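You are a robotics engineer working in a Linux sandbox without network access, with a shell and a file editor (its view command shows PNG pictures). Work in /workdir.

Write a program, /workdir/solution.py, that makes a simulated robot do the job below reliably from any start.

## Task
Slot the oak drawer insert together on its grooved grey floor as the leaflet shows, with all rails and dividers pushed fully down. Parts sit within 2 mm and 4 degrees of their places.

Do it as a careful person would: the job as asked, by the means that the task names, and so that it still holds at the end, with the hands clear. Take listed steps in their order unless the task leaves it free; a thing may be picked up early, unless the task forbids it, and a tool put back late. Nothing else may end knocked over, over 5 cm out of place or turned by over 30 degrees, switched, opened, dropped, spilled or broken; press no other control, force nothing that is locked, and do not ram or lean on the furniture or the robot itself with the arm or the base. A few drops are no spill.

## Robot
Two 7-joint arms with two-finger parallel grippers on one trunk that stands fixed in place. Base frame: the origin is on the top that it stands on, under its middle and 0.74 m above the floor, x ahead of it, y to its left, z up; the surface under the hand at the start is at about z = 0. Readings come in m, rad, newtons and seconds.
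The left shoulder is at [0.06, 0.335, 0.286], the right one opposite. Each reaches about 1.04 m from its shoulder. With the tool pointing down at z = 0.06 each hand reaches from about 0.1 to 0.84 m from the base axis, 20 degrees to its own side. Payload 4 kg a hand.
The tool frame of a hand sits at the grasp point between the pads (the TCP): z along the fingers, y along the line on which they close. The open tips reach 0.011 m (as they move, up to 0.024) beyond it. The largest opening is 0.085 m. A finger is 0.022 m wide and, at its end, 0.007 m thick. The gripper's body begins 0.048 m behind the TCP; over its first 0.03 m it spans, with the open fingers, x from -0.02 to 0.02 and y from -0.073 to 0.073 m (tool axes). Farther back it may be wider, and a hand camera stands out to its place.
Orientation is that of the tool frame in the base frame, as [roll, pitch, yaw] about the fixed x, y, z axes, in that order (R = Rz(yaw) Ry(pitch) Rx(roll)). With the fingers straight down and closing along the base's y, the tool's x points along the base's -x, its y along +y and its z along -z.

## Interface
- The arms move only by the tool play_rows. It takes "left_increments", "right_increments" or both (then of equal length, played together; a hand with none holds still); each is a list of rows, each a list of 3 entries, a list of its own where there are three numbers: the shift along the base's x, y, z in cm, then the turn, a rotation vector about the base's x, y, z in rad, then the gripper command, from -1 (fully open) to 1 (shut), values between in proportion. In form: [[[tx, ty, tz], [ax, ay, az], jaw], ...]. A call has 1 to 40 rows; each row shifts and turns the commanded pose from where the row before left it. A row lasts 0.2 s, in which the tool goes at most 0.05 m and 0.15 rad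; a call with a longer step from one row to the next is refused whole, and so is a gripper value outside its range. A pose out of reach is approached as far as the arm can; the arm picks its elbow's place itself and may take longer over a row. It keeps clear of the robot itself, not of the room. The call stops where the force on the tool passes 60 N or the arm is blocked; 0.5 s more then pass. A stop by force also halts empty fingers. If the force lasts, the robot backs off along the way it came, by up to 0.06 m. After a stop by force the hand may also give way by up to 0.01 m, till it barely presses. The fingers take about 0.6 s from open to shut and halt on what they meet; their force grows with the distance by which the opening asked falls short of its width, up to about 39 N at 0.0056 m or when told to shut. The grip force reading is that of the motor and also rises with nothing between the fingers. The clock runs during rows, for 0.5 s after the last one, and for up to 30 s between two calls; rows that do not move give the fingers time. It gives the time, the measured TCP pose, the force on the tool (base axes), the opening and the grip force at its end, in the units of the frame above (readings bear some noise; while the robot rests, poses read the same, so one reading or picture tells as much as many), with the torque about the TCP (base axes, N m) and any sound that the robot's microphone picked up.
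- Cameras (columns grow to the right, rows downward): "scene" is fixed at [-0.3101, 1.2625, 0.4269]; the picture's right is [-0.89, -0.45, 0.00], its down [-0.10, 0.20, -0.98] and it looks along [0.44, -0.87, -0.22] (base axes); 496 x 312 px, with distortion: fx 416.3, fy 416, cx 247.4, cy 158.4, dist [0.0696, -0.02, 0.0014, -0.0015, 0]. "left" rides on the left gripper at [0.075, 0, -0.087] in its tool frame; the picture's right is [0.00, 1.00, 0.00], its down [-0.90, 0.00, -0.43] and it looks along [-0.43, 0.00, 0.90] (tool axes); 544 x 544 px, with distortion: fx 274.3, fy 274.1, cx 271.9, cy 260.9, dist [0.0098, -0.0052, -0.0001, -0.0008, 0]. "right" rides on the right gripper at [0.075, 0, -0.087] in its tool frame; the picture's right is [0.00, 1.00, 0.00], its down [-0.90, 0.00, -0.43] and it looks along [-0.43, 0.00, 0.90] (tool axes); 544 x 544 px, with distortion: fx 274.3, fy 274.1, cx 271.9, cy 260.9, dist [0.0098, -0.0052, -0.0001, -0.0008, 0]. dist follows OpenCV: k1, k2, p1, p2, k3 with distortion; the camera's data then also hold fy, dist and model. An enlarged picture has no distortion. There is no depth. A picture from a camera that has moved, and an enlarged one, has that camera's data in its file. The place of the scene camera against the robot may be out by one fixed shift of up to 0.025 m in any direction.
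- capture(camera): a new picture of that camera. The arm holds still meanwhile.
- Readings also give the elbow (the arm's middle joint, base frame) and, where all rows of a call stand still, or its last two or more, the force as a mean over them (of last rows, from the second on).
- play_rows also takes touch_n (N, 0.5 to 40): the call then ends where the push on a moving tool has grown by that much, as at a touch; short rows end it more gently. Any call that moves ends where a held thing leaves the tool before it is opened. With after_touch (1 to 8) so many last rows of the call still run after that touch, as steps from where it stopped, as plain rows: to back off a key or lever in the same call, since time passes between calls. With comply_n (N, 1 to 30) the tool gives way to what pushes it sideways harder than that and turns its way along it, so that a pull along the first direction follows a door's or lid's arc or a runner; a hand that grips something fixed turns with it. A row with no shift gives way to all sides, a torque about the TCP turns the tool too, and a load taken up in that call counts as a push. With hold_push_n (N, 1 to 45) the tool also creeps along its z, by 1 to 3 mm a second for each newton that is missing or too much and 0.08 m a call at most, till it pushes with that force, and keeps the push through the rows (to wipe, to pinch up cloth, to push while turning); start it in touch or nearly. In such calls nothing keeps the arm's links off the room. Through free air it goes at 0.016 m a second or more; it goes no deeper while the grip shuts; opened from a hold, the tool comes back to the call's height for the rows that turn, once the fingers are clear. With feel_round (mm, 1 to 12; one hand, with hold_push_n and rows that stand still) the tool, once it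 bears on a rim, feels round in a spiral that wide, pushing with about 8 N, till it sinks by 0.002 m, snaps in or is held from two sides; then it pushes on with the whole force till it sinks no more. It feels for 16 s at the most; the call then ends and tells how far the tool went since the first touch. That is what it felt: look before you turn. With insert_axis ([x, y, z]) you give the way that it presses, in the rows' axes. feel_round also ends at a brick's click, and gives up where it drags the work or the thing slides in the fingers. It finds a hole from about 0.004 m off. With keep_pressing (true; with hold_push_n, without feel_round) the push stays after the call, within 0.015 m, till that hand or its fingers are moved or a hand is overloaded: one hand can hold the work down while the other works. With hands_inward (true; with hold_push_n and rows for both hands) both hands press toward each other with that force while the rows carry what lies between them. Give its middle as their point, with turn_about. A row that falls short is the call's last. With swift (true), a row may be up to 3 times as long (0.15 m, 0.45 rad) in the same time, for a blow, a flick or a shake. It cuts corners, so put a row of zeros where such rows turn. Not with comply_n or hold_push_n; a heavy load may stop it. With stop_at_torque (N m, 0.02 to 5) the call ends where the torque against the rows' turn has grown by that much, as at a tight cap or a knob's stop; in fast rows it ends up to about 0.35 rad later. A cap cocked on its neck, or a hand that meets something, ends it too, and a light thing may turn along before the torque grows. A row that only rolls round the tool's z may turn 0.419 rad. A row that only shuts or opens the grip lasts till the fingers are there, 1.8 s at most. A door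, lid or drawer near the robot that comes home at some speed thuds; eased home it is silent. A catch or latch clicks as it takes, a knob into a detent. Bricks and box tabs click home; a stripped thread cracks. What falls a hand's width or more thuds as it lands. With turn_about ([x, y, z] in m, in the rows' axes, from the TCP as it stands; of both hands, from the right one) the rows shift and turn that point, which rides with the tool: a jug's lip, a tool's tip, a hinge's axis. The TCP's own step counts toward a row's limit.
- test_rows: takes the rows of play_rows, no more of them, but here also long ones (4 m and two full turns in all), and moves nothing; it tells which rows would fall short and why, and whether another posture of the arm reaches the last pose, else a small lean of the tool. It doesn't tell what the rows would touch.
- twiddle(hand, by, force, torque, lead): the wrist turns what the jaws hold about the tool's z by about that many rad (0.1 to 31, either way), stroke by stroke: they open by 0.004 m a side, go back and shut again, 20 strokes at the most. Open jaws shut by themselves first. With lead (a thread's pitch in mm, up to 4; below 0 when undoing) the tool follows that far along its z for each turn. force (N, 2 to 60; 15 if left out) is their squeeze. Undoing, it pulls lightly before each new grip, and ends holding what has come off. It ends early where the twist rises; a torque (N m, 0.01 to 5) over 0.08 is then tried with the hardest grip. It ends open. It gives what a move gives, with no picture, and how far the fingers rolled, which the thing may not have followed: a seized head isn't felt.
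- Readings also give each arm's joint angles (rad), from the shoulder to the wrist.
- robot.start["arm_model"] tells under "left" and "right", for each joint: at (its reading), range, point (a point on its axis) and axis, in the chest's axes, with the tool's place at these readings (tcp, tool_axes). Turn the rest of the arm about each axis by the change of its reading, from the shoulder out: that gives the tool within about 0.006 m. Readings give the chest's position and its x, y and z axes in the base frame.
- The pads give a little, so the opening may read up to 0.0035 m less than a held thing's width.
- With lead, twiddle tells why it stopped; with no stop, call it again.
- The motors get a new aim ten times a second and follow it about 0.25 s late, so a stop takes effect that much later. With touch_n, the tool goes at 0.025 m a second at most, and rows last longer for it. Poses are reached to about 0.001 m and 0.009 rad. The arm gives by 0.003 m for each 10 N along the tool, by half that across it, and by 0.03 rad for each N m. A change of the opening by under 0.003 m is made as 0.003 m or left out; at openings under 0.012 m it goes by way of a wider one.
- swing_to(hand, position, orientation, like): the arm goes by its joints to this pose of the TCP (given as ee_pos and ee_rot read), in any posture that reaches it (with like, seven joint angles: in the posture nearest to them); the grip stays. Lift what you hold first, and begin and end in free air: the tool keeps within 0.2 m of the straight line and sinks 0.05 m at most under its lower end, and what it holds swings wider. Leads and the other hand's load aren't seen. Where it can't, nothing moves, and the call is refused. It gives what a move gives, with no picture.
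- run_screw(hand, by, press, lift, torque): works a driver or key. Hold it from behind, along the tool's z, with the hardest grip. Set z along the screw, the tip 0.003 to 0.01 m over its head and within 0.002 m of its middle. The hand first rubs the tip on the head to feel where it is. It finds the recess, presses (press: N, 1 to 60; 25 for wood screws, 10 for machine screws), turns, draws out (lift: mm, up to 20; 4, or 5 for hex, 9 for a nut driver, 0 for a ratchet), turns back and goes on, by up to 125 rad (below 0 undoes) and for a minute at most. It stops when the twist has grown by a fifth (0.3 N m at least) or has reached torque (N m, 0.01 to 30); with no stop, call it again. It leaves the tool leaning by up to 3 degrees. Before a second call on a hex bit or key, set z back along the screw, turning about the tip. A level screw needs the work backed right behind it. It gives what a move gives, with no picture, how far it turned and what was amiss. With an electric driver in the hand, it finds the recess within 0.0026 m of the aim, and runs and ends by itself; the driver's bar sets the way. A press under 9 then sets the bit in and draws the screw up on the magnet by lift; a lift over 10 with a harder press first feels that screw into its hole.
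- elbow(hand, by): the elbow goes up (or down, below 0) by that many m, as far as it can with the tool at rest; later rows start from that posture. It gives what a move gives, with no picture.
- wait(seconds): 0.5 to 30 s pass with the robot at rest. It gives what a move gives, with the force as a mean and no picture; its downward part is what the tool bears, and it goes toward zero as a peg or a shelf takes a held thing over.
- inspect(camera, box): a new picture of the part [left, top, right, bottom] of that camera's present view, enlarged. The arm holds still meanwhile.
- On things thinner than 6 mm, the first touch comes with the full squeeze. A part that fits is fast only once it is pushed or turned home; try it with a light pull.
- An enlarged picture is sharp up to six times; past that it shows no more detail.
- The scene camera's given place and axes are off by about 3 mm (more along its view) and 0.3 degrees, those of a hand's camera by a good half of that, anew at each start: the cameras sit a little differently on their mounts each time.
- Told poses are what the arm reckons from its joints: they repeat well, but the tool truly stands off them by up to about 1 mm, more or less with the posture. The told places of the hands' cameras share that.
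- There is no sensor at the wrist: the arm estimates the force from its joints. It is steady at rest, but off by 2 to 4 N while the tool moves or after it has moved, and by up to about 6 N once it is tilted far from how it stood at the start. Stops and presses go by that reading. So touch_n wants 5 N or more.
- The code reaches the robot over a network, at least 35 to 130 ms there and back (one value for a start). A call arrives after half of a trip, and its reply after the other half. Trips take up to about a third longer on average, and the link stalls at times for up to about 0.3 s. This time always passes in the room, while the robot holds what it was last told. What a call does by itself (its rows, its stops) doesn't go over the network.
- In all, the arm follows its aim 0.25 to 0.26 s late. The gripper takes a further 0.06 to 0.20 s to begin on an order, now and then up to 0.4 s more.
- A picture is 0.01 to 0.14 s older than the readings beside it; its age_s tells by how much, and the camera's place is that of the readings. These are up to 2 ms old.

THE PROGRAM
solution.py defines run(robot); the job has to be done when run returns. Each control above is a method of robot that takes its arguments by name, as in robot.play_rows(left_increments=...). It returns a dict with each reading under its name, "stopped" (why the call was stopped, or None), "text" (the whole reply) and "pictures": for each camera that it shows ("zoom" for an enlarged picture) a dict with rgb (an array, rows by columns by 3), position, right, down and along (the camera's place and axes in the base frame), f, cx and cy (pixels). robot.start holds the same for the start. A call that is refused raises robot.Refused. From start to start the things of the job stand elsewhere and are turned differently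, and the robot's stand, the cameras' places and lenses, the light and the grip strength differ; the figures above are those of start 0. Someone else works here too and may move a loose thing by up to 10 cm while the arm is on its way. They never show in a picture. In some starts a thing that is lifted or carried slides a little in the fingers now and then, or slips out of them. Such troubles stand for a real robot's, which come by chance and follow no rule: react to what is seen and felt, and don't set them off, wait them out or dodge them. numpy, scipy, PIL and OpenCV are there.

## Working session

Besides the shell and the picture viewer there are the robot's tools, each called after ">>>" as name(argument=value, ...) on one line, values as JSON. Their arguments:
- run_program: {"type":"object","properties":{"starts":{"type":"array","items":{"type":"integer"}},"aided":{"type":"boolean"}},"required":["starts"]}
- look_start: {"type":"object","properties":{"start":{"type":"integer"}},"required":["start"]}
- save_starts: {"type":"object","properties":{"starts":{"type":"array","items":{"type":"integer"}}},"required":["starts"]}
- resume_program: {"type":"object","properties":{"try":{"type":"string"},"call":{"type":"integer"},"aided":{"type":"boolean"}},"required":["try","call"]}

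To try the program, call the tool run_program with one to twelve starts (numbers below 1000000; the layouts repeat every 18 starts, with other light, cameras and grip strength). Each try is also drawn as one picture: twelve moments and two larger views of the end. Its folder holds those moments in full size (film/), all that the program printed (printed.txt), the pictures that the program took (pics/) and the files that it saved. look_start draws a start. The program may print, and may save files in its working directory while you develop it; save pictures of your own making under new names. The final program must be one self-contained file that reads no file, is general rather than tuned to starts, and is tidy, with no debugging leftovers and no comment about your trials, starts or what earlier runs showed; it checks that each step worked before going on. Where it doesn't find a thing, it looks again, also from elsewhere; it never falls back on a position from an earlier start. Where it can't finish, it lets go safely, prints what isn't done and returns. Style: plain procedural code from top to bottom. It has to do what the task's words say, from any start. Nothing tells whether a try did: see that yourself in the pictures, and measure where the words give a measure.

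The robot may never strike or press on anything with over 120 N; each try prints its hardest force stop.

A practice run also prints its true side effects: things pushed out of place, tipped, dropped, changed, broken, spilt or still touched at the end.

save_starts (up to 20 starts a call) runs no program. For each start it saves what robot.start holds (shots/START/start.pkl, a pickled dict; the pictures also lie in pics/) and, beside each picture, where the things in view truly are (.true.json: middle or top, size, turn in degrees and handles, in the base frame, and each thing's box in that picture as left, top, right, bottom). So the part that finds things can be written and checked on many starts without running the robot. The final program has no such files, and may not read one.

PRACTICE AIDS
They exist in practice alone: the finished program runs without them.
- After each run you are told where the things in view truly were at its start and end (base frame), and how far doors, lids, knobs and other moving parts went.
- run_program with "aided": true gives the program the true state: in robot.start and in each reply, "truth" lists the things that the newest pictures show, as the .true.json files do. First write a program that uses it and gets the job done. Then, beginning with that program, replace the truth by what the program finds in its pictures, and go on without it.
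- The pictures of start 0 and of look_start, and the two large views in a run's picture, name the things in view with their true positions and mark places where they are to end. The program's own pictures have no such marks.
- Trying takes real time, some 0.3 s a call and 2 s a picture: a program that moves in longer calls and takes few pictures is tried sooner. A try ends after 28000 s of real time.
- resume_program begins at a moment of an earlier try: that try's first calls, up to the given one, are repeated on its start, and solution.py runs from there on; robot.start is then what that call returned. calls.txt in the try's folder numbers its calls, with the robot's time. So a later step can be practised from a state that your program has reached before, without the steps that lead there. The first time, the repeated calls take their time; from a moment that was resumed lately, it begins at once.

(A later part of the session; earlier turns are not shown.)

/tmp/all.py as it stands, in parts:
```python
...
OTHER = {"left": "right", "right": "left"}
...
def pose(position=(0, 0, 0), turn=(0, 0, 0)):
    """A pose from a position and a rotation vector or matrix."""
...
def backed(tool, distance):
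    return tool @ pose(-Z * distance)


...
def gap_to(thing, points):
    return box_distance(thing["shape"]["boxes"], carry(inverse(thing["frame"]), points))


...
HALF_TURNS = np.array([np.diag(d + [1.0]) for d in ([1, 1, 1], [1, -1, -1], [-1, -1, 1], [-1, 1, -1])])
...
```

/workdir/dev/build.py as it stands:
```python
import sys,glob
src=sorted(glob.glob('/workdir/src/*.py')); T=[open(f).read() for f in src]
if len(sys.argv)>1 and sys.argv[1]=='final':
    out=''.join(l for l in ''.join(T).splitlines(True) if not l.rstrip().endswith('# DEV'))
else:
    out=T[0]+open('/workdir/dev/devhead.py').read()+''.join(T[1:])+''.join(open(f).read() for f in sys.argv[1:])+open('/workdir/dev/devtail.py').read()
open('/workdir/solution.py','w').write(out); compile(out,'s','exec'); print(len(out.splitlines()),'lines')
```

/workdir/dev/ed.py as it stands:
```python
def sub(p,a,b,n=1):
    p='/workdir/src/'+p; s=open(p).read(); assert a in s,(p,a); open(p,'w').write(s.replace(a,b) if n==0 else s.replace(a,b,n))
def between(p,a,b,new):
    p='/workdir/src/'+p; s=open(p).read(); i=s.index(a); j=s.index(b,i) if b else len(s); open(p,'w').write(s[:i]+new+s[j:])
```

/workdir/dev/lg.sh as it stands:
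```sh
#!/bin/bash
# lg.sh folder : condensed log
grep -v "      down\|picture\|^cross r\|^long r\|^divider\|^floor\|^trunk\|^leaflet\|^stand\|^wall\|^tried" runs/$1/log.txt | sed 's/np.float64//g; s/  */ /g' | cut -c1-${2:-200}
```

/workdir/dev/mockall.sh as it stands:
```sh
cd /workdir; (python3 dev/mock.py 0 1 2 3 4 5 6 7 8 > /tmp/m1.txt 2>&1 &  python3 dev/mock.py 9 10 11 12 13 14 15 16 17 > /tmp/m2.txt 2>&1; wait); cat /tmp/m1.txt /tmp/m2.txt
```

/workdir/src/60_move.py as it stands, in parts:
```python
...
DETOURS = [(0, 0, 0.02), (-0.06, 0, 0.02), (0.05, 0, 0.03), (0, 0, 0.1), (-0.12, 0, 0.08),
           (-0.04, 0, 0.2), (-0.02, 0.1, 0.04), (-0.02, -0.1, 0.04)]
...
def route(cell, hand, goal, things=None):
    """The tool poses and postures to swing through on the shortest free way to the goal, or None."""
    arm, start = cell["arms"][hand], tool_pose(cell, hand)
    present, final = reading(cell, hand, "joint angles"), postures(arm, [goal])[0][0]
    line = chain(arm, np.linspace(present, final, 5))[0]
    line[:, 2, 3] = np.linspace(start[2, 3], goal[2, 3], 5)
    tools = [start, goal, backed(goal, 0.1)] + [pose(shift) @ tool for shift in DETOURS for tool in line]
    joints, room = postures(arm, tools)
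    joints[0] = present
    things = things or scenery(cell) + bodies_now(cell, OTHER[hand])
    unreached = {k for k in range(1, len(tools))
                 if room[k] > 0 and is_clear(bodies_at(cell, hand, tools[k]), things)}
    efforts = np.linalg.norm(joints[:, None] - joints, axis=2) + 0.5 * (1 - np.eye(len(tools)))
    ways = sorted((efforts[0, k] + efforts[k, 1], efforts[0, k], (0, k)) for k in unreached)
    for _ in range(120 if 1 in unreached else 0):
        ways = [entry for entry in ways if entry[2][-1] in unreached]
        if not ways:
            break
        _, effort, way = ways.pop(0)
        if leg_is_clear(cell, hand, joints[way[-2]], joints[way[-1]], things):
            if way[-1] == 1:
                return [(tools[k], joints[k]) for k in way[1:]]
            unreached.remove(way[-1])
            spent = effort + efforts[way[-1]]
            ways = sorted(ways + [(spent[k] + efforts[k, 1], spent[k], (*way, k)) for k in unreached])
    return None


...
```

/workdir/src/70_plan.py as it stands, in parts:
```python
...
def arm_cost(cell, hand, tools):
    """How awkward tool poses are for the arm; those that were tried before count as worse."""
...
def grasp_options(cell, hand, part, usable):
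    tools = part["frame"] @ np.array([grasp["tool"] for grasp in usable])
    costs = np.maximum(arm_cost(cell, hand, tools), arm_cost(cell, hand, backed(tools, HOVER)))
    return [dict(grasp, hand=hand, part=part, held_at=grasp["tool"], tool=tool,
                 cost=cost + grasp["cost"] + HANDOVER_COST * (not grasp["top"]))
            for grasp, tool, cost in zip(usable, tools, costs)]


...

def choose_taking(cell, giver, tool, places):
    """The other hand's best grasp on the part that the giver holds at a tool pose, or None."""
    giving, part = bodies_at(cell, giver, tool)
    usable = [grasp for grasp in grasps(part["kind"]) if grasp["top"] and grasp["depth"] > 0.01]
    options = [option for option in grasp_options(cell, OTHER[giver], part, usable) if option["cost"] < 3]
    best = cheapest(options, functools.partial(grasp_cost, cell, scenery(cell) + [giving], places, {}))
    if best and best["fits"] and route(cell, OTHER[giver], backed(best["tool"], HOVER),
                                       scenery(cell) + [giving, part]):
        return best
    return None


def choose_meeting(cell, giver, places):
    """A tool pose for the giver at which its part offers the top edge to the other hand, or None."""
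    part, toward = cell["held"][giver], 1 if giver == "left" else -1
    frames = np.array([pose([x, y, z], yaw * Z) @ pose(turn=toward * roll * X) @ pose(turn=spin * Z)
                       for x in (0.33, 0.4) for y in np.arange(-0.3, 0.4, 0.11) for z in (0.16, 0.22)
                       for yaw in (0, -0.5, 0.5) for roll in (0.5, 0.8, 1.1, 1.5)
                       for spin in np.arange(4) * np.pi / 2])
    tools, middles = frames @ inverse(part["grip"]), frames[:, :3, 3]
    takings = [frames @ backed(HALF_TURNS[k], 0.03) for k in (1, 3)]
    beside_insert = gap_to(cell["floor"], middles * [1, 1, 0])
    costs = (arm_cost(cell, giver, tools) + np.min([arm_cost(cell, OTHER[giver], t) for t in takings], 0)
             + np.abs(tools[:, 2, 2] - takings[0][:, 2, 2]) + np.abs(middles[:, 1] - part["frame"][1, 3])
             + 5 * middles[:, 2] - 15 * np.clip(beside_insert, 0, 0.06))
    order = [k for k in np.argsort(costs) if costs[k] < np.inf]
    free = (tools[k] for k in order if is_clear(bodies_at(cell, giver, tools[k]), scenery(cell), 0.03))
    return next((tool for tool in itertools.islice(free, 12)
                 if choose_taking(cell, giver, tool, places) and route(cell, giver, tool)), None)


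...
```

```bash
cd /workdir && python3 - <<'EOF'
exec(open('dev/ed.py').read())
P='60_move.py'
sub(P,'''    tools = [start, goal, backed(goal, 0.1)] + [pose(shift) @ tool for shift in DETOURS for tool in line]
''','''    tools = [start, goal, backed(start, 0.1), backed(goal, 0.1)]
    tools += [pose(shift) @ tool for shift in DETOURS for tool in line]
''')
P='70_plan.py'
sub(P,'''    options = [option for option in grasp_options(cell, OTHER[giver], part, usable) if option["cost"] < 3]
''','''    options = [option for option in grasp_options(cell, OTHER[giver], part, usable)
               if option["cost"] < 3 and wrist_spread(giver, tool, option["tool"]) > 0.2]
''')
sub(P,'def choose_taking(','''def wrist_spread(hand, tools, other_tools):
    """How far a hand's wrist is to its own side of the other hand's."""
    return (backed(tools, 0.25) - backed(other_tools, 0.25))[..., 1, 3] * (1 if hand == "left" else -1)


def choose_taking(''')
between(P,'    takings = [frames @','    order = [k for k','''    takings = [frames @ backed(HALF_TURNS[k], 0.03) for k in (1, 3)]
    beside_insert = gap_to(cell["floor"], middles * [1, 1, 0])
    costs = (arm_cost(cell, giver, tools) + np.min([arm_cost(cell, OTHER[giver], t) for t in takings], 0)
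             + np.abs(tools[:, 2, 2] - takings[0][:, 2, 2]) + np.abs(middles[:, 1] - part["frame"][1, 3])
             + 5 * middles[:, 2] - 15 * np.clip(beside_insert, 0, 0.06)
             + 10 * np.clip(0.25 - wrist_spread(giver, tools, takings[0]), 0, None))
''')
EOF
bash dev/mockall.sh | grep "start\|FAIL\|meet"; python3 dev/build.py
```

```text
    divider l:w72 x0 d10 l29 m4 c4.6 -> meet [ 0.33 -0.3   0.16] -> r:top x0 d20 l0 m7 c0.3 1s
start 0 [ 0 14 12  1] 5s
start 1 [ 0 20  4] 4s
    long rail l:w45 x7 d10 l0 m7 c3.1 -> meet [0.4  0.36 0.16] -> r:top x-45 d20 l0 m7 c0.5 1s
    divider r:w72 x0 d10 l14 m7 c3.8 -> meet [ 0.4  -0.3   0.16] -> l:top x0 d12 l0 m4 c1.1 1s
start 2 [ 0 23  8] 5s
start 3 [ 0 19  7] 4s
    divider l:w72 x0 d10 l0 m7 c3.5 -> meet [ 0.4  -0.3   0.16] -> r:top x0 d12 l0 m7 c0.4 1s
start 4 [ 0 21  7] 5s
    divider l:w72 x0 d10 l14 m4 c4.3 -> meet [ 0.4  -0.3   0.16] -> r:top x0 d20 l0 m7 c0.2 1s
start 5 [ 0 17 12] 5s
start 6 [ 0 19  7] 5s
    long rail l:w45 x2 d10 l14 m7 c3.4 -> meet [0.4  0.36 0.16] -> r:top x57 d20 l0 m7 c0.8 1s
start 7 [ 0 20 10] 4s
    long rail l:w45 x2 d10 l14 m7 c3.3 -> meet [0.4  0.36 0.16] -> r:top x57 d20 l0 m7 c0.8 1s
start 8 [ 0 18  9] 6s
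start 9 [ 0 18  7] 3s
    long rail l:top x-118 d20 l0 m7 c6.1 -> meet [0.4  0.36 0.16] -> r:top x63 d20 l14 m7 c1.0 1s
start 10 [ 0 21  8] 4s
    long rail l:w45 x7 d10 l0 m7 c3.2 -> meet [0.4  0.36 0.16] -> r:top x-45 d20 l0 m7 c0.4 1s
start 11 [ 0 18 14] 5s
    divider r:w72 x0 d10 l29 m7 c4.5 -> meet [ 0.4  -0.3   0.16] -> l:top x0 d20 l0 m7 c0.3 1s
start 12 [ 0 22  7] 5s
    divider r:w72 x0 d10 l14 m7 c3.8 -> meet [ 0.4  -0.3   0.16] -> l:top x0 d12 l0 m3 c1.3 1s
start 13 [ 0 20  7] 5s
    long rail l:w45 x7 d10 l0 m7 c3.3 -> meet [0.4  0.36 0.16] -> r:top x-45 d20 l0 m7 c0.4 1s
    divider l:w72 x0 d10 l14 m7 c3.8 -> meet [ 0.4  -0.3   0.16] -> r:top x0 d20 l0 m7 c0.0 1s
start 14 [ 0 17 17] 5s
    long rail l:w45 x-95 d7 l14 m2 c6.3 -> meet [0.4  0.36 0.16] -> r:top x7 d20 l0 m7 c0.0 1s
    divider l:w72 x0 d10 l0 m7 c3.5 -> meet [ 0.4  -0.19  0.16] -> r:top x0 d12 l0 m7 c0.4 1s
start 15 [ 0 20 12] 6s
    long rail l:w45 x7 d10 l0 m7 c3.0 -> meet [0.4  0.36 0.16] -> r:top x-45 d20 l0 m7 c0.9 1s
start 16 [ 0 13 16] 6s
start 17 [ 0 17 10] 5s
1566 lines
```

>>> run_program(starts=[18,20,22,25,28,30,33,35])

```text
start 18: the program ran to its end; ended at 777 s after 524 calls; force stops 0; side effects: none; picture: runs/013_start18/film.png
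truly, at the start (base frame, m): grooved insert floor middle [0.344, 0.068, 0.006], turned -91.0 degrees; cross rail middle [0.42, -0.19, 0.034], turned 0.0 degrees; cross rail middle [0.42, -0.24, 0.034], turned 0.0 degrees; cross rail middle [0.42, -0.29, 0.034], turned 0.0 degrees; long rail middle [0.392, 0.478, 0.032], turned -1.0 degrees; long rail middle [0.39, 0.428, 0.032], turned -1.0 degrees; long rail middle [0.389, 0.378, 0.032], turned -1.0 degrees; long rail middle [0.388, 0.328, 0.032], turned -1.0 degrees; short dark divider middle [0.077, -0.086, 0.023], turned -114.0 degrees; short dark divider middle [0.114, -0.184, 0.023], turned -179.0 degrees; short dark divider middle [0.22, -0.299, 0.032], turned 140.0 degrees; short dark divider middle [0.241, -0.404, 0.006], turned 133.0 degrees; small carcass door middle [0.729, -0.111, 0.191], turned to 0.0 degrees (shut 0.0, open 100.0); cross rail board middle [0.375, -0.265, 0.009], turned -90.0 degrees; drawer insert leaflet middle [0.575, 0.065, 0.133], turned -90.0 degrees; long rail board middle [0.39, 0.403, 0.009], turned -91.0 degrees
truly, at the end (base frame, m): grooved insert floor middle [0.344, 0.068, 0.006], turned -91.0 degrees; cross rail middle [0.344, 0.033, 0.033], turned 179.0 degrees; cross rail middle [0.346, 0.193, 0.033], turned 179.0 degrees; cross rail middle [0.342, -0.057, 0.033], turned 179.0 degrees; long rail middle [0.374, 0.068, 0.035], turned -91.0 degrees; long rail middle [0.314, 0.069, 0.035], turned -91.0 degrees; long rail middle [0.434, 0.067, 0.035], turned -91.0 degrees; long rail middle [0.254, 0.069, 0.035], turned -91.0 degrees; short dark divider middle [0.345, 0.088, 0.035], turned -1.0 degrees; short dark divider middle [0.285, 0.139, 0.035], turned 179.0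 degrees; short dark divider middle [0.405, 0.138, 0.035], turned 179.0 degrees; short dark divider middle [0.282, -0.011, 0.035], turned 0.0 degrees; long rail board middle [0.39, 0.403, 0.009], turned -91.0 degrees
truly, parts that move: small carcass door turns from 0 (shut) to 100 (open) degrees: 0 at the start, 0 to 0 on the way, 0 at the end; front right foot stem slides from 0 (shut) to 10 (open) mm: -0 at the start, -0 to -0 on the way, -0 at the end; front right foot turns from 0 (shut) to 720 (open) degrees: -0 at the start, -0 to -0 on the way, -0 at the end; left carcass side slides from 0 (shut) to 4 (open) mm: -0 at the start, -0 to -0 on the way, -0 at the end; front left foot stem slides from 0 (shut) to 10 (open) mm: -0 at the start, -0 to -0 on the way, -0 at the end
Trouble: a divider slipped out of the fingers.
All rails and dividers are slotted in.

start 20: the program ran to its end; ended at 1009 s after 595 calls; force stops 0; side effects: none; picture: runs/013_start20/film.png
truly, at the start (base frame, m): grooved insert floor middle [0.328, 0.167, 0.006], turned -10.0 degrees; cross rail middle [0.46, -0.144, 0.034], turned -1.0 degrees; cross rail middle [0.459, -0.194, 0.034], turned -1.0 degrees; cross rail middle [0.458, -0.244, 0.034], turned -1.0 degrees; long rail middle [0.392, 0.603, 0.011], turned 167.0 degrees; long rail middle [0.366, 0.488, 0.032], turned -5.0 degrees; long rail middle [0.365, 0.33, 0.023], turned 180.0 degrees; long rail middle [0.357, 0.389, 0.032], turned -5.0 degrees; short dark divider middle [0.23, -0.011, 0.023], turned 150.0 degrees; short dark divider middle [0.298, -0.192, 0.032], turned -1.0 degrees; short dark divider middle [0.502, -0.284, 0.032], turned -18.0 degrees; short dark divider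 middle [0.446, -0.355, 0.006], turned 37.0 degrees; cross rail board middle [0.414, -0.218, 0.009], turned -91.0 degrees; drawer insert leaflet middle [0.625, 0.115, 0.133], turned -90.0 degrees; small carcass door middle [0.779, -0.061, 0.191], turned to 0.0 degrees (shut 0.0, open 100.0); long rail board middle [0.364, 0.463, 0.009], turned -95.0 degrees
truly, at the end (base frame, m): grooved insert floor middle [0.328, 0.166, 0.006], turned -10.0 degrees; cross rail middle [0.451, 0.145, 0.033], turned 80.0 degrees; cross rail middle [0.205, 0.186, 0.033], turned 80.0 degrees; cross rail middle [0.362, 0.16, 0.033], turned 80.0 degrees; long rail middle [0.343, 0.255, 0.035], turned -10.0 degrees; long rail middle [0.323, 0.136, 0.035], turned -10.0 degrees; long rail middle [0.313, 0.077, 0.035], turned -10.0 degrees; long rail middle [0.333, 0.195, 0.035], turned -10.0 degrees; short dark divider middle [0.269, 0.237, 0.035], turned -100.0 degrees; short dark divider middle [0.397, 0.093, 0.035], turned -100.0 degrees; short dark divider middle [0.249, 0.118, 0.035], turned 80.0 degrees; short dark divider middle [0.308, 0.168, 0.035], turned 80.0 degrees; long rail board middle [0.364, 0.463, 0.009], turned -95.0 degrees
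truly, parts that move: small carcass door turns from 0 (shut) to 100 (open) degrees: 0 at the start, 0 to 0 on the way, 0 at the end
Trouble: a cross rail slipped out of the fingers.
Trouble: the other hand finds no hold on the part.
Trouble: it found no way there; nothing moved.
All rails and dividers are slotted in.

start 22: the program ran to its end; ended at 779 s after 490 calls; force stops 0; side effects: none; picture: runs/013_start22/film.png
truly, at the start (base frame, m): grooved insert floor middle [0.351, 0.12, 0.006], turned -92.0 degrees; cross rail middle [0.465, -0.176, 0.034], turned 1.0 degrees; cross rail middle [0.466, -0.226, 0.034], turned 1.0 degrees; cross rail middle [0.467, -0.276, 0.034], turned 1.0 degrees; long rail middle [0.449, 0.571, 0.023], turned 4.0 degrees; long rail middle [0.473, 0.511, 0.032], turned 164.0 degrees; long rail middle [0.425, 0.42, 0.032], turned 0.0 degrees; long rail middle [0.425, 0.37, 0.032], turned 0.0 degrees; short dark divider middle [0.182, -0.017, 0.023], turned -95.0 degrees; short dark divider middle [0.28, -0.059, 0.023], turned -5.0 degrees; short dark divider middle [0.378, -0.314, 0.032], turned -162.0 degrees; short dark divider middle [0.234, -0.325, 0.006], turned 72.0 degrees; long rail board middle [0.425, 0.445, 0.009], turned -90.0 degrees; drawer insert leaflet middle [0.628, 0.088, 0.133], turned -92.0 degrees; cross rail board middle [0.421, -0.252, 0.009], turned -89.0 degrees; small carcass door middle [0.779, -0.061, 0.191], turned to 0.0 degrees (shut 0.0, open 100.0)
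truly, at the end (base frame, m): grooved insert floor middle [0.351, 0.118, 0.006], turned -93.0 degrees; cross rail middle [0.345, -0.007, 0.033], turned -3.0 degrees; cross rail middle [0.357, 0.243, 0.033], turned 177.0 degrees; cross rail middle [0.349, 0.083, 0.033], turned 177.0 degrees; long rail middle [0.321, 0.119, 0.035], turned -93.0 degrees; long rail middle [0.381, 0.117, 0.035], turned -93.0 degrees; long rail middle [0.441, 0.114, 0.035], turned -93.0 degrees; long rail middle [0.261, 0.122, 0.035], turned -93.0 degrees; short dark divider middle [0.414, 0.185, 0.035], turned -3.0 degrees; short dark divider middle [0.352, 0.138, 0.035], turned 177.0 degrees; short dark divider middle [0.294, 0.191, 0.035], turned -2.0 degrees; short dark divider middle [0.286, 0.041, 0.035], turned 177.0 degrees; long rail board middle [0.425, 0.445, 0.009], turned -90.0 degrees
truly, parts that move: small carcass door turns from 0 (shut) to 100 (open) degrees: 0 at the start, 0 to 0 on the way, 0 at the end; front right foot turns from 0 (shut) to 720 (open) degrees: -0 at the start, -0 to -0 on the way, -0 at the end; right carcass side slides from 0 (shut) to 4 (open) mm: 3 at the start, 3 to 3 on the way, 3 at the end; front left foot turns from 0 (shut) to 720 (open) degrees: -0 at the start, -0 to -0 on the way, -0 at the end; left carcass side slides from 0 (shut) to 4 (open) mm: -0 at the start, -0 to -0 on the way, -0 at the end
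All rails and dividers are slotted in.

start 25: the program ran to its end; ended at 1772 s after 643 calls; force stops 0; side effects: none; picture: runs/013_start25/film.png
truly, at the start (base frame, m): grooved insert floor middle [0.325, 0.063, 0.006], turned -93.0 degrees; cross rail middle [0.464, -0.229, 0.034], turned -6.0 degrees; cross rail middle [0.459, -0.278, 0.034], turned -6.0 degrees; cross rail middle [0.454, -0.328, 0.034], turned -6.0 degrees; long rail middle [0.296, 0.542, 0.015], turned 161.0 degrees; long rail middle [0.348, 0.429, 0.032], turned 2.0 degrees; long rail middle [0.349, 0.379, 0.032], turned 2.0 degrees; long rail middle [0.351, 0.329, 0.032], turned 2.0 degrees; short dark divider middle [0.25, -0.209, 0.029], turned 166.0 degrees; short dark divider middle [0.115, -0.048, 0.023], turned -153.0 degrees; short dark divider middle [0.248, -0.374, 0.032], turned -108.0 degrees; short dark divider middle [0.427, -0.387, 0.032], turned -106.0 degrees; small carcass door middle [0.729, -0.111, 0.191], turned to 0.0 degrees (shut 0.0, open 100.0); drawer insert leaflet middle [0.575, 0.065, 0.133], turned -90.0 degrees; long rail board middle [0.348, 0.404, 0.009], turned -88.0 degrees; cross rail board middle [0.411, -0.299, 0.009], turned -96.0 degrees
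truly, at the end (base frame, m): grooved insert floor middle [0.325, 0.063, 0.006], turned -93.0 degrees; cross rail middle [0.331, 0.188, 0.033], turned 177.0 degrees; cross rail middle [0.319, -0.062, 0.033], turned -3.0 degrees; long rail middle [0.296, 0.542, 0.015], turned 161.0 degrees; long rail middle [0.355, 0.061, 0.035], turned -93.0 degrees; long rail middle [0.35, 0.378, 0.032], turned 2.0 degrees; long rail middle [0.351, 0.329, 0.032], turned 2.0 degrees; short dark divider middle [0.25, -0.209, 0.029], turned 166.0 degrees; short dark divider middle [0.115, -0.048, 0.023], turned -153.0 degrees; short dark divider middle [0.248, -0.374, 0.032], turned -108.0 degrees; short dark divider middle [0.427, -0.387, 0.032], turned -106.0 degrees; long rail board middle [0.348, 0.404, 0.009], turned -88.0 degrees
truly, parts that move: small carcass door turns from 0 (shut) to 100 (open) degrees: 0 at the start, 0 to 0 on the way, 0 at the end; front left foot stem slides from 0 (shut) to 10 (open) mm: -0 at the start, -0 to -0 on the way, -0 at the end; front left foot turns from 0 (shut) to 720 (open) degrees: -0 at the start, -0 to -0 on the way, -0 at the end; right carcass side slides from 0 (shut) to 4 (open) mm: 3 at the start, 3 to 3 on the way, 3 at the end
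Trouble: a cross rail slipped out of the fingers.
Trouble: a cross rail slipped out of the fingers.
Trouble: a cross rail slipped out of the fingers.
Trouble: a cross rail slipped out of the fingers.
Trouble: it found no way there; nothing moved.
Trouble: no cross rail is in sight and within reach.
Trouble: a long rail slipped out of the fingers.
Trouble: a long rail slipped out of the fingers.
Not done: [('long rail', 0, 30), ('long rail', 0, -30), ('long rail', 0, 90), ('long rail', 0, -90), ('divider', -70, 60), ('divider', -70, -60), ('divider', -20, 0), ('divider', 80, -60)].

start 28: the program ran to its end; ended at 682 s after 486 calls; force stops 0; side effects: none; picture: runs/013_start28/film.png
truly, at the start (base frame, m): grooved insert floor middle [0.274, 0.025, 0.006], turned -35.0 degrees; cross rail middle [0.47, -0.24, 0.034], turned 0.0 degrees; cross rail middle [0.47, -0.29, 0.034], turned 0.0 degrees; cross rail middle [0.47, -0.34, 0.034], turned 0.0 degrees; long rail middle [0.425, 0.42, 0.032], turned 0.0 degrees; long rail middle [0.425, 0.37, 0.032], turned 0.0 degrees; long rail middle [0.425, 0.32, 0.032], turned 0.0 degrees; long rail middle [0.474, 0.345, 0.032], turned -180.0 degrees; short dark divider middle [0.291, -0.194, 0.023], turned 176.0 degrees; short dark divider middle [0.171, -0.139, 0.023], turned 122.0 degrees; short dark divider middle [0.384, -0.444, 0.027], turned 110.0 degrees; short dark divider middle [0.527, -0.377, 0.032], turned -179.0 degrees; drawer insert leaflet middle [0.625, 0.015, 0.133], turned -90.0 degrees; cross rail board middle [0.425, -0.315, 0.009], turned -90.0 degrees; long rail board middle [0.425, 0.345, 0.009], turned -90.0 degrees; small carcass door middle [0.779, -0.161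, 0.191], turned to 0.0 degrees (shut 0.0, open 100.0)
truly, at the end (base frame, m): grooved insert floor middle [0.274, 0.025, 0.006], turned -35.0 degrees; cross rail middle [0.376, -0.047, 0.033], turned 55.0 degrees; cross rail middle [0.303, 0.005, 0.033], turned 55.0 degrees; cross rail middle [0.172, 0.097, 0.033], turned 55.0 degrees; long rail middle [0.257, 0.0, 0.035], turned -35.0 degrees; long rail middle [0.222, -0.049, 0.035], turned -35.0 degrees; long rail middle [0.326, 0.099, 0.035], turned -35.0 degrees; long rail middle [0.292, 0.05, 0.035], turned -35.0 degrees; short dark divider middle [0.305, -0.07, 0.035], turned -125.0 degrees; short dark divider middle [0.258, 0.036, 0.035], turned 55.0 degrees; short dark divider middle [0.182, 0.016, 0.035], turned -125.0 degrees; short dark divider middle [0.252, 0.114, 0.035], turned -125.0 degrees
truly, parts that move: small carcass door turns from 0 (shut) to 100 (open) degrees: 0 at the start, 0 to 0 on the way, 0 at the end; left carcass side slides from 0 (shut) to 4 (open) mm: -0 at the start, -0 to -0 on the way, -0 at the end
All rails and dividers are slotted in.

start 30: the program ran to its end; ended at 677 s after 480 calls; force stops 0; side effects: none; picture: runs/013_start30/film.png
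truly, at the start (base frame, m): grooved insert floor middle [0.301, 0.047, 0.006], turned -133.0 degrees; cross rail middle [0.453, -0.235, 0.034], turned 6.0 degrees; cross rail middle [0.459, -0.285, 0.034], turned 6.0 degrees; cross rail middle [0.464, -0.335, 0.034], turned 6.0 degrees; long rail middle [0.425, 0.47, 0.032], turned 0.0 degrees; long rail middle [0.425, 0.42, 0.032], turned 0.0 degrees; long rail middle [0.425, 0.37, 0.032], turned 0.0 degrees; long rail middle [0.425, 0.32, 0.032], turned 0.0 degrees; short dark divider middle [0.183, -0.137, 0.023], turned -18.0 degrees; short dark divider middle [0.11, -0.216, 0.023], turned -63.0 degrees; short dark divider middle [0.237, -0.397, 0.006], turned -69.0 degrees; short dark divider middle [0.463, -0.152, 0.023], turned 7.0 degrees; drawer insert leaflet middle [0.626, 0.052, 0.133], turned -92.0 degrees; long rail board middle [0.425, 0.395, 0.009], turned -90.0 degrees; cross rail board middle [0.416, -0.314, 0.009], turned -84.0 degrees; front right foot middle [0.84, -0.26, 0.422], turned to -0.0 degrees (shut 0.0, open 720.0)
truly, at the end (base frame, m): grooved insert floor middle [0.301, 0.047, 0.006], turned -133.0 degrees; cross rail middle [0.278, 0.021, 0.033], turned -43.0 degrees; cross rail middle [0.217, -0.045, 0.033], turned 137.0 degrees; cross rail middle [0.387, 0.138, 0.033], turned -43.0 degrees; long rail middle [0.324, 0.026, 0.035], turned -133.0 degrees; long rail middle [0.28, 0.067, 0.035], turned -133.0 degrees; long rail middle [0.368, -0.014, 0.035], turned -133.0 degrees; long rail middle [0.236, 0.108, 0.035], turned -133.0 degrees; short dark divider middle [0.305, 0.139, 0.035], turned -43.0 degrees; short dark divider middle [0.315, 0.061, 0.035], turned 137.0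 degrees; short dark divider middle [0.203, 0.029, 0.035], turned 137.0 degrees; short dark divider middle [0.393, 0.057, 0.035], turned -43.0 degrees; long rail board middle [0.425, 0.395, 0.009], turned -90.0 degrees
truly, parts that move: front right foot turns from 0 (shut) to 720 (open) degrees: -0 at the start, -0 to -0 on the way, -0 at the end; front left foot turns from 0 (shut) to 720 (open) degrees: -0 at the start, -0 to -0 on the way, -0 at the end; small carcass door turns from 0 (shut) to 100 (open) degrees: 0 at the start, 0 to 0 on the way, 0 at the end
All rails and dividers are slotted in.

start 33: the program ran to its end; ended at 832 s after 534 calls; force stops 0; side effects: none; picture: runs/013_start33/film.png
truly, at the start (base frame, m): grooved insert floor middle [0.304, 0.163, 0.006], turned -87.0 degrees; cross rail middle [0.42, -0.14, 0.034], turned 0.0 degrees; cross rail middle [0.42, -0.19, 0.034], turned 0.0 degrees; cross rail middle [0.42, -0.24, 0.034], turned 0.0 degrees; long rail middle [0.368, 0.531, 0.032], turned 4.0 degrees; long rail middle [0.371, 0.481, 0.032], turned 4.0 degrees; long rail middle [0.311, 0.59, 0.006], turned 2.0 degrees; long rail middle [0.378, 0.381, 0.032], turned 4.0 degrees; short dark divider middle [0.191, -0.033, 0.023], turned 18.0 degrees; short dark divider middle [0.263, -0.117, 0.032], turned 164.0 degrees; short dark divider middle [0.368, -0.343, 0.023], turned 178.0 degrees; short dark divider middle [0.184, -0.204, 0.006], turned -115.0 degrees; long rail board middle [0.373, 0.456, 0.009], turned -86.0 degrees; drawer insert leaflet middle [0.575, 0.115, 0.133], turned -90.0 degrees; cross rail board middle [0.375, -0.215, 0.009], turned -90.0 degrees; small carcass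 door middle [0.729, -0.061, 0.191], turned to 0.0 degrees (shut 0.0, open 100.0)
truly, at the end (base frame, m): grooved insert floor middle [0.304, 0.163, 0.006], turned -87.0 degrees; cross rail middle [0.31, 0.039, 0.033], turned -177.0 degrees; cross rail middle [0.306, 0.128, 0.033], turned -177.0 degrees; cross rail middle [0.298, 0.288, 0.033], turned 3.0 degrees; long rail middle [0.334, 0.165, 0.035], turned -87.0 degrees; long rail middle [0.274, 0.162, 0.035], turned -87.0 degrees; long rail middle [0.214, 0.158, 0.035], turned -87.0 degrees; long rail middle [0.394, 0.168, 0.035], turned -87.0 degrees; short dark divider middle [0.24, 0.23, 0.035], turned -177.0 degrees; short dark divider middle [0.361, 0.236, 0.035], turned -178.0 degrees; short dark divider middle [0.303, 0.184, 0.035], turned 3.0 degrees; short dark divider middle [0.248, 0.08, 0.035], turned 3.0 degrees; long rail board middle [0.373, 0.456, 0.009], turned -86.0 degrees
truly, parts that move: small carcass door turns from 0 (shut) to 100 (open) degrees: 0 at the start, 0 to 0 on the way, 0 at the end; front left foot turns from 0 (shut) to 720 (open) degrees: -0 at the start, -0 to -0 on the way, -0 at the end; front right foot turns from 0 (shut) to 720 (open) degrees: -0 at the start, -0 to -0 on the way, -0 at the end; right carcass side slides from 0 (shut) to 4 (open) mm: 3 at the start, 3 to 3 on the way, 3 at the end
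Trouble: a long rail is not where it was.
All rails and dividers are slotted in.

start 35: the program ran to its end; ended at 647 s after 472 calls; force stops 0; side effects: none; picture: runs/013_start35/film.png
truly, at the start (base frame, m): grooved insert floor middle [0.253, 0.118, 0.006], turned -167.0 degrees; cross rail middle [0.424, -0.202, 0.034], turned 2.0 degrees; cross rail middle [0.426, -0.252, 0.034], turned 2.0 degrees; cross rail middle [0.428, -0.302, 0.034], turned 2.0 degrees; long rail middle [0.408, 0.52, 0.03], turned -150.0 degrees; long rail middle [0.375, 0.42, 0.032], turned 0.0 degrees; long rail middle [0.45, 0.391, 0.032], turned 0.0 degrees; long rail middle [0.375, 0.32, 0.032], turned 0.0 degrees; short dark divider middle [0.225, -0.234, 0.032], turned -153.0 degrees; short dark divider middle [0.203, -0.089, 0.023], turned 24.0 degrees; short dark divider middle [0.482, -0.378, 0.032], turned 172.0 degrees; short dark divider middle [0.296, -0.364, 0.032], turned -118.0 degrees; drawer insert leaflet middle [0.575, 0.065, 0.133], turned -90.0 degrees; cross rail board middle [0.382, -0.278, 0.009], turned -88.0 degrees; small carcass door middle [0.729, -0.111, 0.191], turned to 0.0 degrees (shut 0.0, open 100.0); long rail board middle [0.375, 0.395, 0.009], turned -90.0 degrees
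truly, at the end (base frame, m): grooved insert floor middle [0.253, 0.116, 0.006], turned -167.0 degrees; cross rail middle [0.374, 0.144, 0.033], turned 103.0 degrees; cross rail middle [0.131, 0.088, 0.033], turned 103.0 degrees; cross rail middle [0.219, 0.108, 0.033], turned 103.0 degrees; long rail middle [0.259, 0.086, 0.035], turned -167.0 degrees; long rail middle [0.233, 0.204, 0.035], turned -167.0 degrees; long rail middle [0.273, 0.028, 0.035], turned -167.0 degrees; long rail middle [0.246, 0.145, 0.035], turned -167.0 degrees; short dark divider middle [0.272, 0.12, 0.035], turned -77.0 degrees; short dark divider middle [0.308, 0.19, 0.035], turned -77.0 degrees; short dark divider middle [0.334, 0.073, 0.035], turned -77.0 degrees; short dark divider middle [0.161, 0.157, 0.035], turned 103.0 degrees; long rail board middle [0.375, 0.395, 0.009], turned -90.0 degrees
truly, parts that move: small carcass door turns from 0 (shut) to 100 (open) degrees: 0 at the start, 0 to 0 on the way, 0 at the end; front left foot stem slides from 0 (shut) to 10 (open) mm: -0 at the start, -0 to -0 on the way, -0 at the end; front right foot stem slides from 0 (shut) to 10 (open) mm: -0 at the start, -0 to -0 on the way, -0 at the end; front right foot turns from 0 (shut) to 720 (open) degrees: -0 at the start, -0 to -0 on the way, -0 at the end; front left foot turns from 0 (shut) to 720 (open) degrees: -0 at the start, -0 to -0 on the way, -0 at the end; right carcass side slides from 0 (shut) to 4 (open) mm: 3 at the start, 3 to 3 on the way, 3 at the end
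All rails and dividers are slotted in.
```

```bash
cd /workdir; for f in runs/013_*; do echo "## $f: $(cat $f/printed.txt | tr '\n' ' ' | cut -c1-700)"; done
```

```text
## runs/013_start18: Trouble: a divider slipped out of the fingers. All rails and dividers are slotted in. 
## runs/013_start20: Trouble: a cross rail slipped out of the fingers. Trouble: the other hand finds no hold on the part. Trouble: it found no way there; nothing moved. All rails and dividers are slotted in. 
## runs/013_start22: All rails and dividers are slotted in. 
## runs/013_start25: Trouble: a cross rail slipped out of the fingers. Trouble: a cross rail slipped out of the fingers. Trouble: a cross rail slipped out of the fingers. Trouble: a cross rail slipped out of the fingers. Trouble: it found no way there; nothing moved. Trouble: no cross rail is in sight and within reach. Trouble: a long rail slipped out of the fingers. Trouble: a long rail slipped out of the fingers. Not done: [('long rail', 0, 30), ('long rail', 0, -30), ('long rail', 0, 90), ('long rail', 0, -90), ('divider', -70, 60), ('divider', -70, -60), ('divider', -20, 0), ('divider', 80, -60)]. 
## runs/013_start28: All rails and dividers are slotted in. 
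## runs/013_start30: All rails and dividers are slotted in. 
## runs/013_start33: Trouble: a long rail is not where it was. All rails and dividers are slotted in. 
## runs/013_start35: All rails and dividers are slotted in. 
```

```bash
cd /workdir
cp -r src /tmp/src_013; dev/lg.sh 013_start25 140 | grep -v "^ sight\|^ floor\|at grasp" | awk '/travel/{t=$0; next} {if ($0 ~ /stopped|REFUSED/) print t; print}' | cut -c1-170
```

```text
== take right cross rail [ 459.2 -278.9 33.6] yaw 174.25 tilt 0.56 cost 0.0 at [0. 0. 0.0285] way [ 0. 0. -1.] depth 0.02 opening 0.02600000
 closed 0.0121 40.9 [0.5 1.3 1.1]
 grip [-0.54 -0.14 -0.11] mm [-0.2 -2. 0.6] mrad [0.85 0.37]
== slot right ('cross rail', -125, 0) 0.01 0.026000000000000002
 travel right [ 0.3512 -0.0437 0.2325] [0.0006 0.0035] [-0. 0. -0. -0. 0. 0. -0.] 211.6
 stopped stopped (right hand): the held thing left the tool; the commanded pose is now the measured one
!! TROUBLE a cross rail slipped out of the fingers
== take left cross rail [363. 45.8 36.2] yaw -3.60 tilt 0.18 cost 0.0 at [0. 0. 0.0285] way [ 0. 0. -1.] depth 0.02 opening 0.02600000000000
 closed 0.0121 41.2 [ 0.4 0.3 -1.4]
 travel left [0.3629 0.0454 0.1547] [0.0006 0.0039] [-0. 0. -0.1 0. 0. -0. -0. ] 402.9
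 stopped stopped in row 6 (left hand): the held thing left the tool; the commanded pose is now the measured one
!! TROUBLE a cross rail slipped out of the fingers
== take right cross rail [353.4 87.7 17.9] yaw 0.96 tilt 90.24 cost 3.11 at [ 0. -0.017 0. ] way [0. 1. 0.] depth 0.0095 opening 0.063
 closed 0.0488 40.8 [1.3 1.6 0.6]
 travel right [0.3534 0.0881 0.1248] [0.0002 0.0034] [-0. 0. -0. 0. 0. -0. -0.] 607.0
 stopped stopped in row 5 (right hand): the held thing left the tool; the commanded pose is now the measured one
!! TROUBLE a cross rail slipped out of the fingers
== take right cross rail [354.2 87.6 17.8] yaw 1.43 tilt 90.23 cost 3.11 at [ 0. -0.017 0. ] way [0. 1. 0.] depth 0.0095 opening 0.063
 closed 0.0488 40.8 [0.5 1.2 1.4]
 grip [-0.28 -0.73 0.17] mm [ 0.3 -1. 4. ] mrad [0.86 0.5 ]
== meeting [ 0.4001 -0.2018 0.1719] [ 0.004 0.6965 -0.7176]
 grip [0.19 0.91 0.55] mm [0.1 0.5 2.3] mrad [0.88 0.5 ]
== take left cross rail [ 400.2 -189.3 159.3] yaw -0.13 tilt 45.77 cost 0.67 at [0.06 0. 0.0285] way [ 0. 0. -1.] depth 0.02 opening 0.02600
 closed 0.0121 40.6 [ 1.4 1.6 -2.1]
== slot left ('cross rail', 35, 0) 0.0 0.026000000000000002
 grip [-0.59 -0.04 0.03] mm [-0. 0.2 0. ] mrad [0.74 0.23]
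 travel left [0.3837 0.0251 0.1511] [0.0008 0.0013] [ 0. 0. 0. 0. -0. -0. 0.] 849.6
 stopped stopped in row 4 (left hand): the held thing left the tool; the commanded pose is now the measured one
!! TROUBLE a cross rail slipped out of the fingers
== take right cross rail [325.6 49. 17.9] yaw -2.80 tilt 90.22 cost 3.11 at [ 0. -0.017 0. ] way [0. 1. 0.] depth 0.0095 opening 0.063
 closed 0.0488 40.8 [0.8 0.1 5.8]
 grip [-0.57 -0.5 0.8 ] mm [ 0.3 -0.5 3.4] mrad [0.88 0.47]
== meeting [ 0.4007 -0.2017 0.1709] [ 0.0034 0.6965 -0.7175]
 grip [0.15 0.15 0.1 ] mm [ 0.2 0.2 -0.6] mrad [0.87 0.47]
== take left cross rail [ 400.6 -190. 159.3] yaw 0.15 tilt 45.94 cost 0.68 at [-0.06 0. 0.0285] way [ 0. 0. -1.] depth 0.02 opening 0.026000
 closed 0.0121 40.9 [-0.1 2.7 -2.5]
== slot left ('cross rail', 35, 0) 0.0 0.026000000000000002
 travel right [ 0.25 -0.62 0.35] [0.0004 0.0021] [ 0.1 -0. 0.1 0. -0. 0. 0. ] 1103.6
 REFUSED swing_to it found no way there; nothing moved
!! TROUBLE it found no way there; nothing moved
== aside left cross rail [ 190. -240. 24.5] yaw -90.00 tilt 0.00 0.22
== take right cross rail [ 464.2 -229. 33.2] yaw 174.26 tilt 0.47 cost 0.0 at [0. 0. 0.0285] way [ 0. 0. -1.] depth 0.02 opening 0.026000000
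 closed 0.0121 41.0 [0.4 0.7 0.5]
 grip [-0.23 -0.38 -0.45] mm [ 0.2 -4.7 0.4] mrad [0.81 0.36]
== slot right ('cross rail', -125, 0) 0.03 0.026000000000000002
 grip [ 1.02 1.37 -0. ] mm [0. 0. 0.2] mrad [0.86 0.34]
 grip [0.42 0.22 0. ] mm [ 0. -1.5 0.1] mrad [0.87 0.34]
 grip [-0.57 -0.05 -0.02] mm [ 0.1 -2.3 1. ] mrad [0.88 0.34]
 attempt 0 height -0.5
== take right cross rail [ 454.3 -328.5 33.6] yaw 174.25 tilt 0.57 cost 0.67 at [-0.06 0. 0.0285] way [ 0. 0. -1.] depth 0.02 opening 0.0260
 closed 0.0121 40.5 [1.7 1.1 0.5]
 grip [ 0.35 -0.83 0.1 ] mm [ 0. -1.9 0.4] mrad [0.76 0.21]
== slot right ('cross rail', 35, 0) 0.06 0.026000000000000002
 grip [ 0.65 1.8 -0.17] mm [-0.1 -3.8 -1.7] mrad [0.81 0.22]
 grip [ 0.62 0.2 -0.52] mm [ 0. -4.2 1.1] mrad [0.85 0.23]
 grip [ 0.13 0.27 -0.06] mm [-0. -0.1 -0.3] mrad [0.84 0.21]
 attempt 0 height -0.6
!! TROUBLE no cross rail is in sight and within reach
== take left cross rail [ 190.4 -239.7 24.5] yaw 90.38 tilt 0.29 cost 0.0 at [0. 0. 0.0285] way [ 0. 0. -1.] depth 0.02 opening 0.0260000000
 closed 0.0121 41.1 [-0.7 0. -0.8]
 grip [-0.18 -0.39 -0.13] mm [ 0.4 -1.5 -0.4] mrad [0.83 0.36]
== slot left ('cross rail', 125, 0) 0.03 0.026000000000000002
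 grip [-0.42 0.2 -0.1 ] mm [ 0.2 -2.5 -0.9] mrad [0.82 0.36]
 grip [-0.09 -0.16 0.03] mm [ 0.1 -4.1 0.1] mrad [0.85 0.36]
 grip [-0.07 0.1 0.22] mm [-0. -2.7 -0.3] mrad [0.85 0.36]
 attempt 0 height -0.4
 seat ('cross rail', -125, 0) [ 0.42 0.4 -0.46] mm [-5.6 -0.8 -1.3] mrad 0.84 True
 seat ('cross rail', 35, 0) [-0.13 0.39 -0.22] mm [-0.8 0.7 0.2] mrad 0.84 True
 seat ('cross rail', 125, 0) [ 0.1 0.17 -0.19] mm [ 7.4 -2.3 1.7] mrad 0.85 True
== take left long rail [348.5 429.3 31.3] yaw 1.58 tilt 0.19 cost 0.23 at [0.007 0. 0.0265] way [ 0. 0. -1.] depth 0.02 opening 0.0260000000
 closed 0.0121 40.5 [-0.5 -0.5 -0.7]
 grip [-0.21 0.4 -0.48] mm [0.1 3.1 1.2] mrad [0.83 0.34]
== slot left ('long rail', 0, 30) 0.03 0.026000000000000002
 grip [-0.85 0.05 0.04] mm [0. 0.5 0.6] mrad [0.8 0.32]
 grip [-0.18 0.1 0.04] mm [-0. 0.5 -0.4] mrad [0.76 0.32]
 grip [0.28 0.33 0.08] mm [ 0. -0.3 -0.3] mrad [0.84 0.3 ]
 attempt 0 height -0.0
== take left long rail [349.9 379.2 31.5] yaw 1.55 tilt 0.06 cost 0.32 at [0.007 0. 0.0265] way [ 0. 0. -1.] depth 0.02 opening 0.0260000000
 closed 0.0121 40.8 [-0.9 0.8 0.1]
 travel left [0.3569 0.3795 0.148 ] [0.0005 0.0026] [ 0. 0. 0. -0. -0. 0. 0.] 1564.6
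 stopped stopped in row 5 (left hand): the held thing left the tool; the commanded pose is now the measured one
!! TROUBLE a long rail slipped out of the fingers
== take left long rail [351.5 329.4 31.5] yaw 1.55 tilt 0.10 cost 0.34 at [0.007 0. 0.0265] way [ 0. 0. -1.] depth 0.02 opening 0.0260000000
 closed 0.0121 40.3 [-0.4 -0.7 -1.5]
 travel left [0.3585 0.3298 0.148 ] [0.0003 0.0054] [-0. 0. -0. -0. 0. 0. -0.] 1758.3
 stopped stopped in row 5 (left hand): the held thing left the tool; the commanded pose is now the measured one
!! TROUBLE a long rail slipped out of the fingers
cpu 1000.718136895
```

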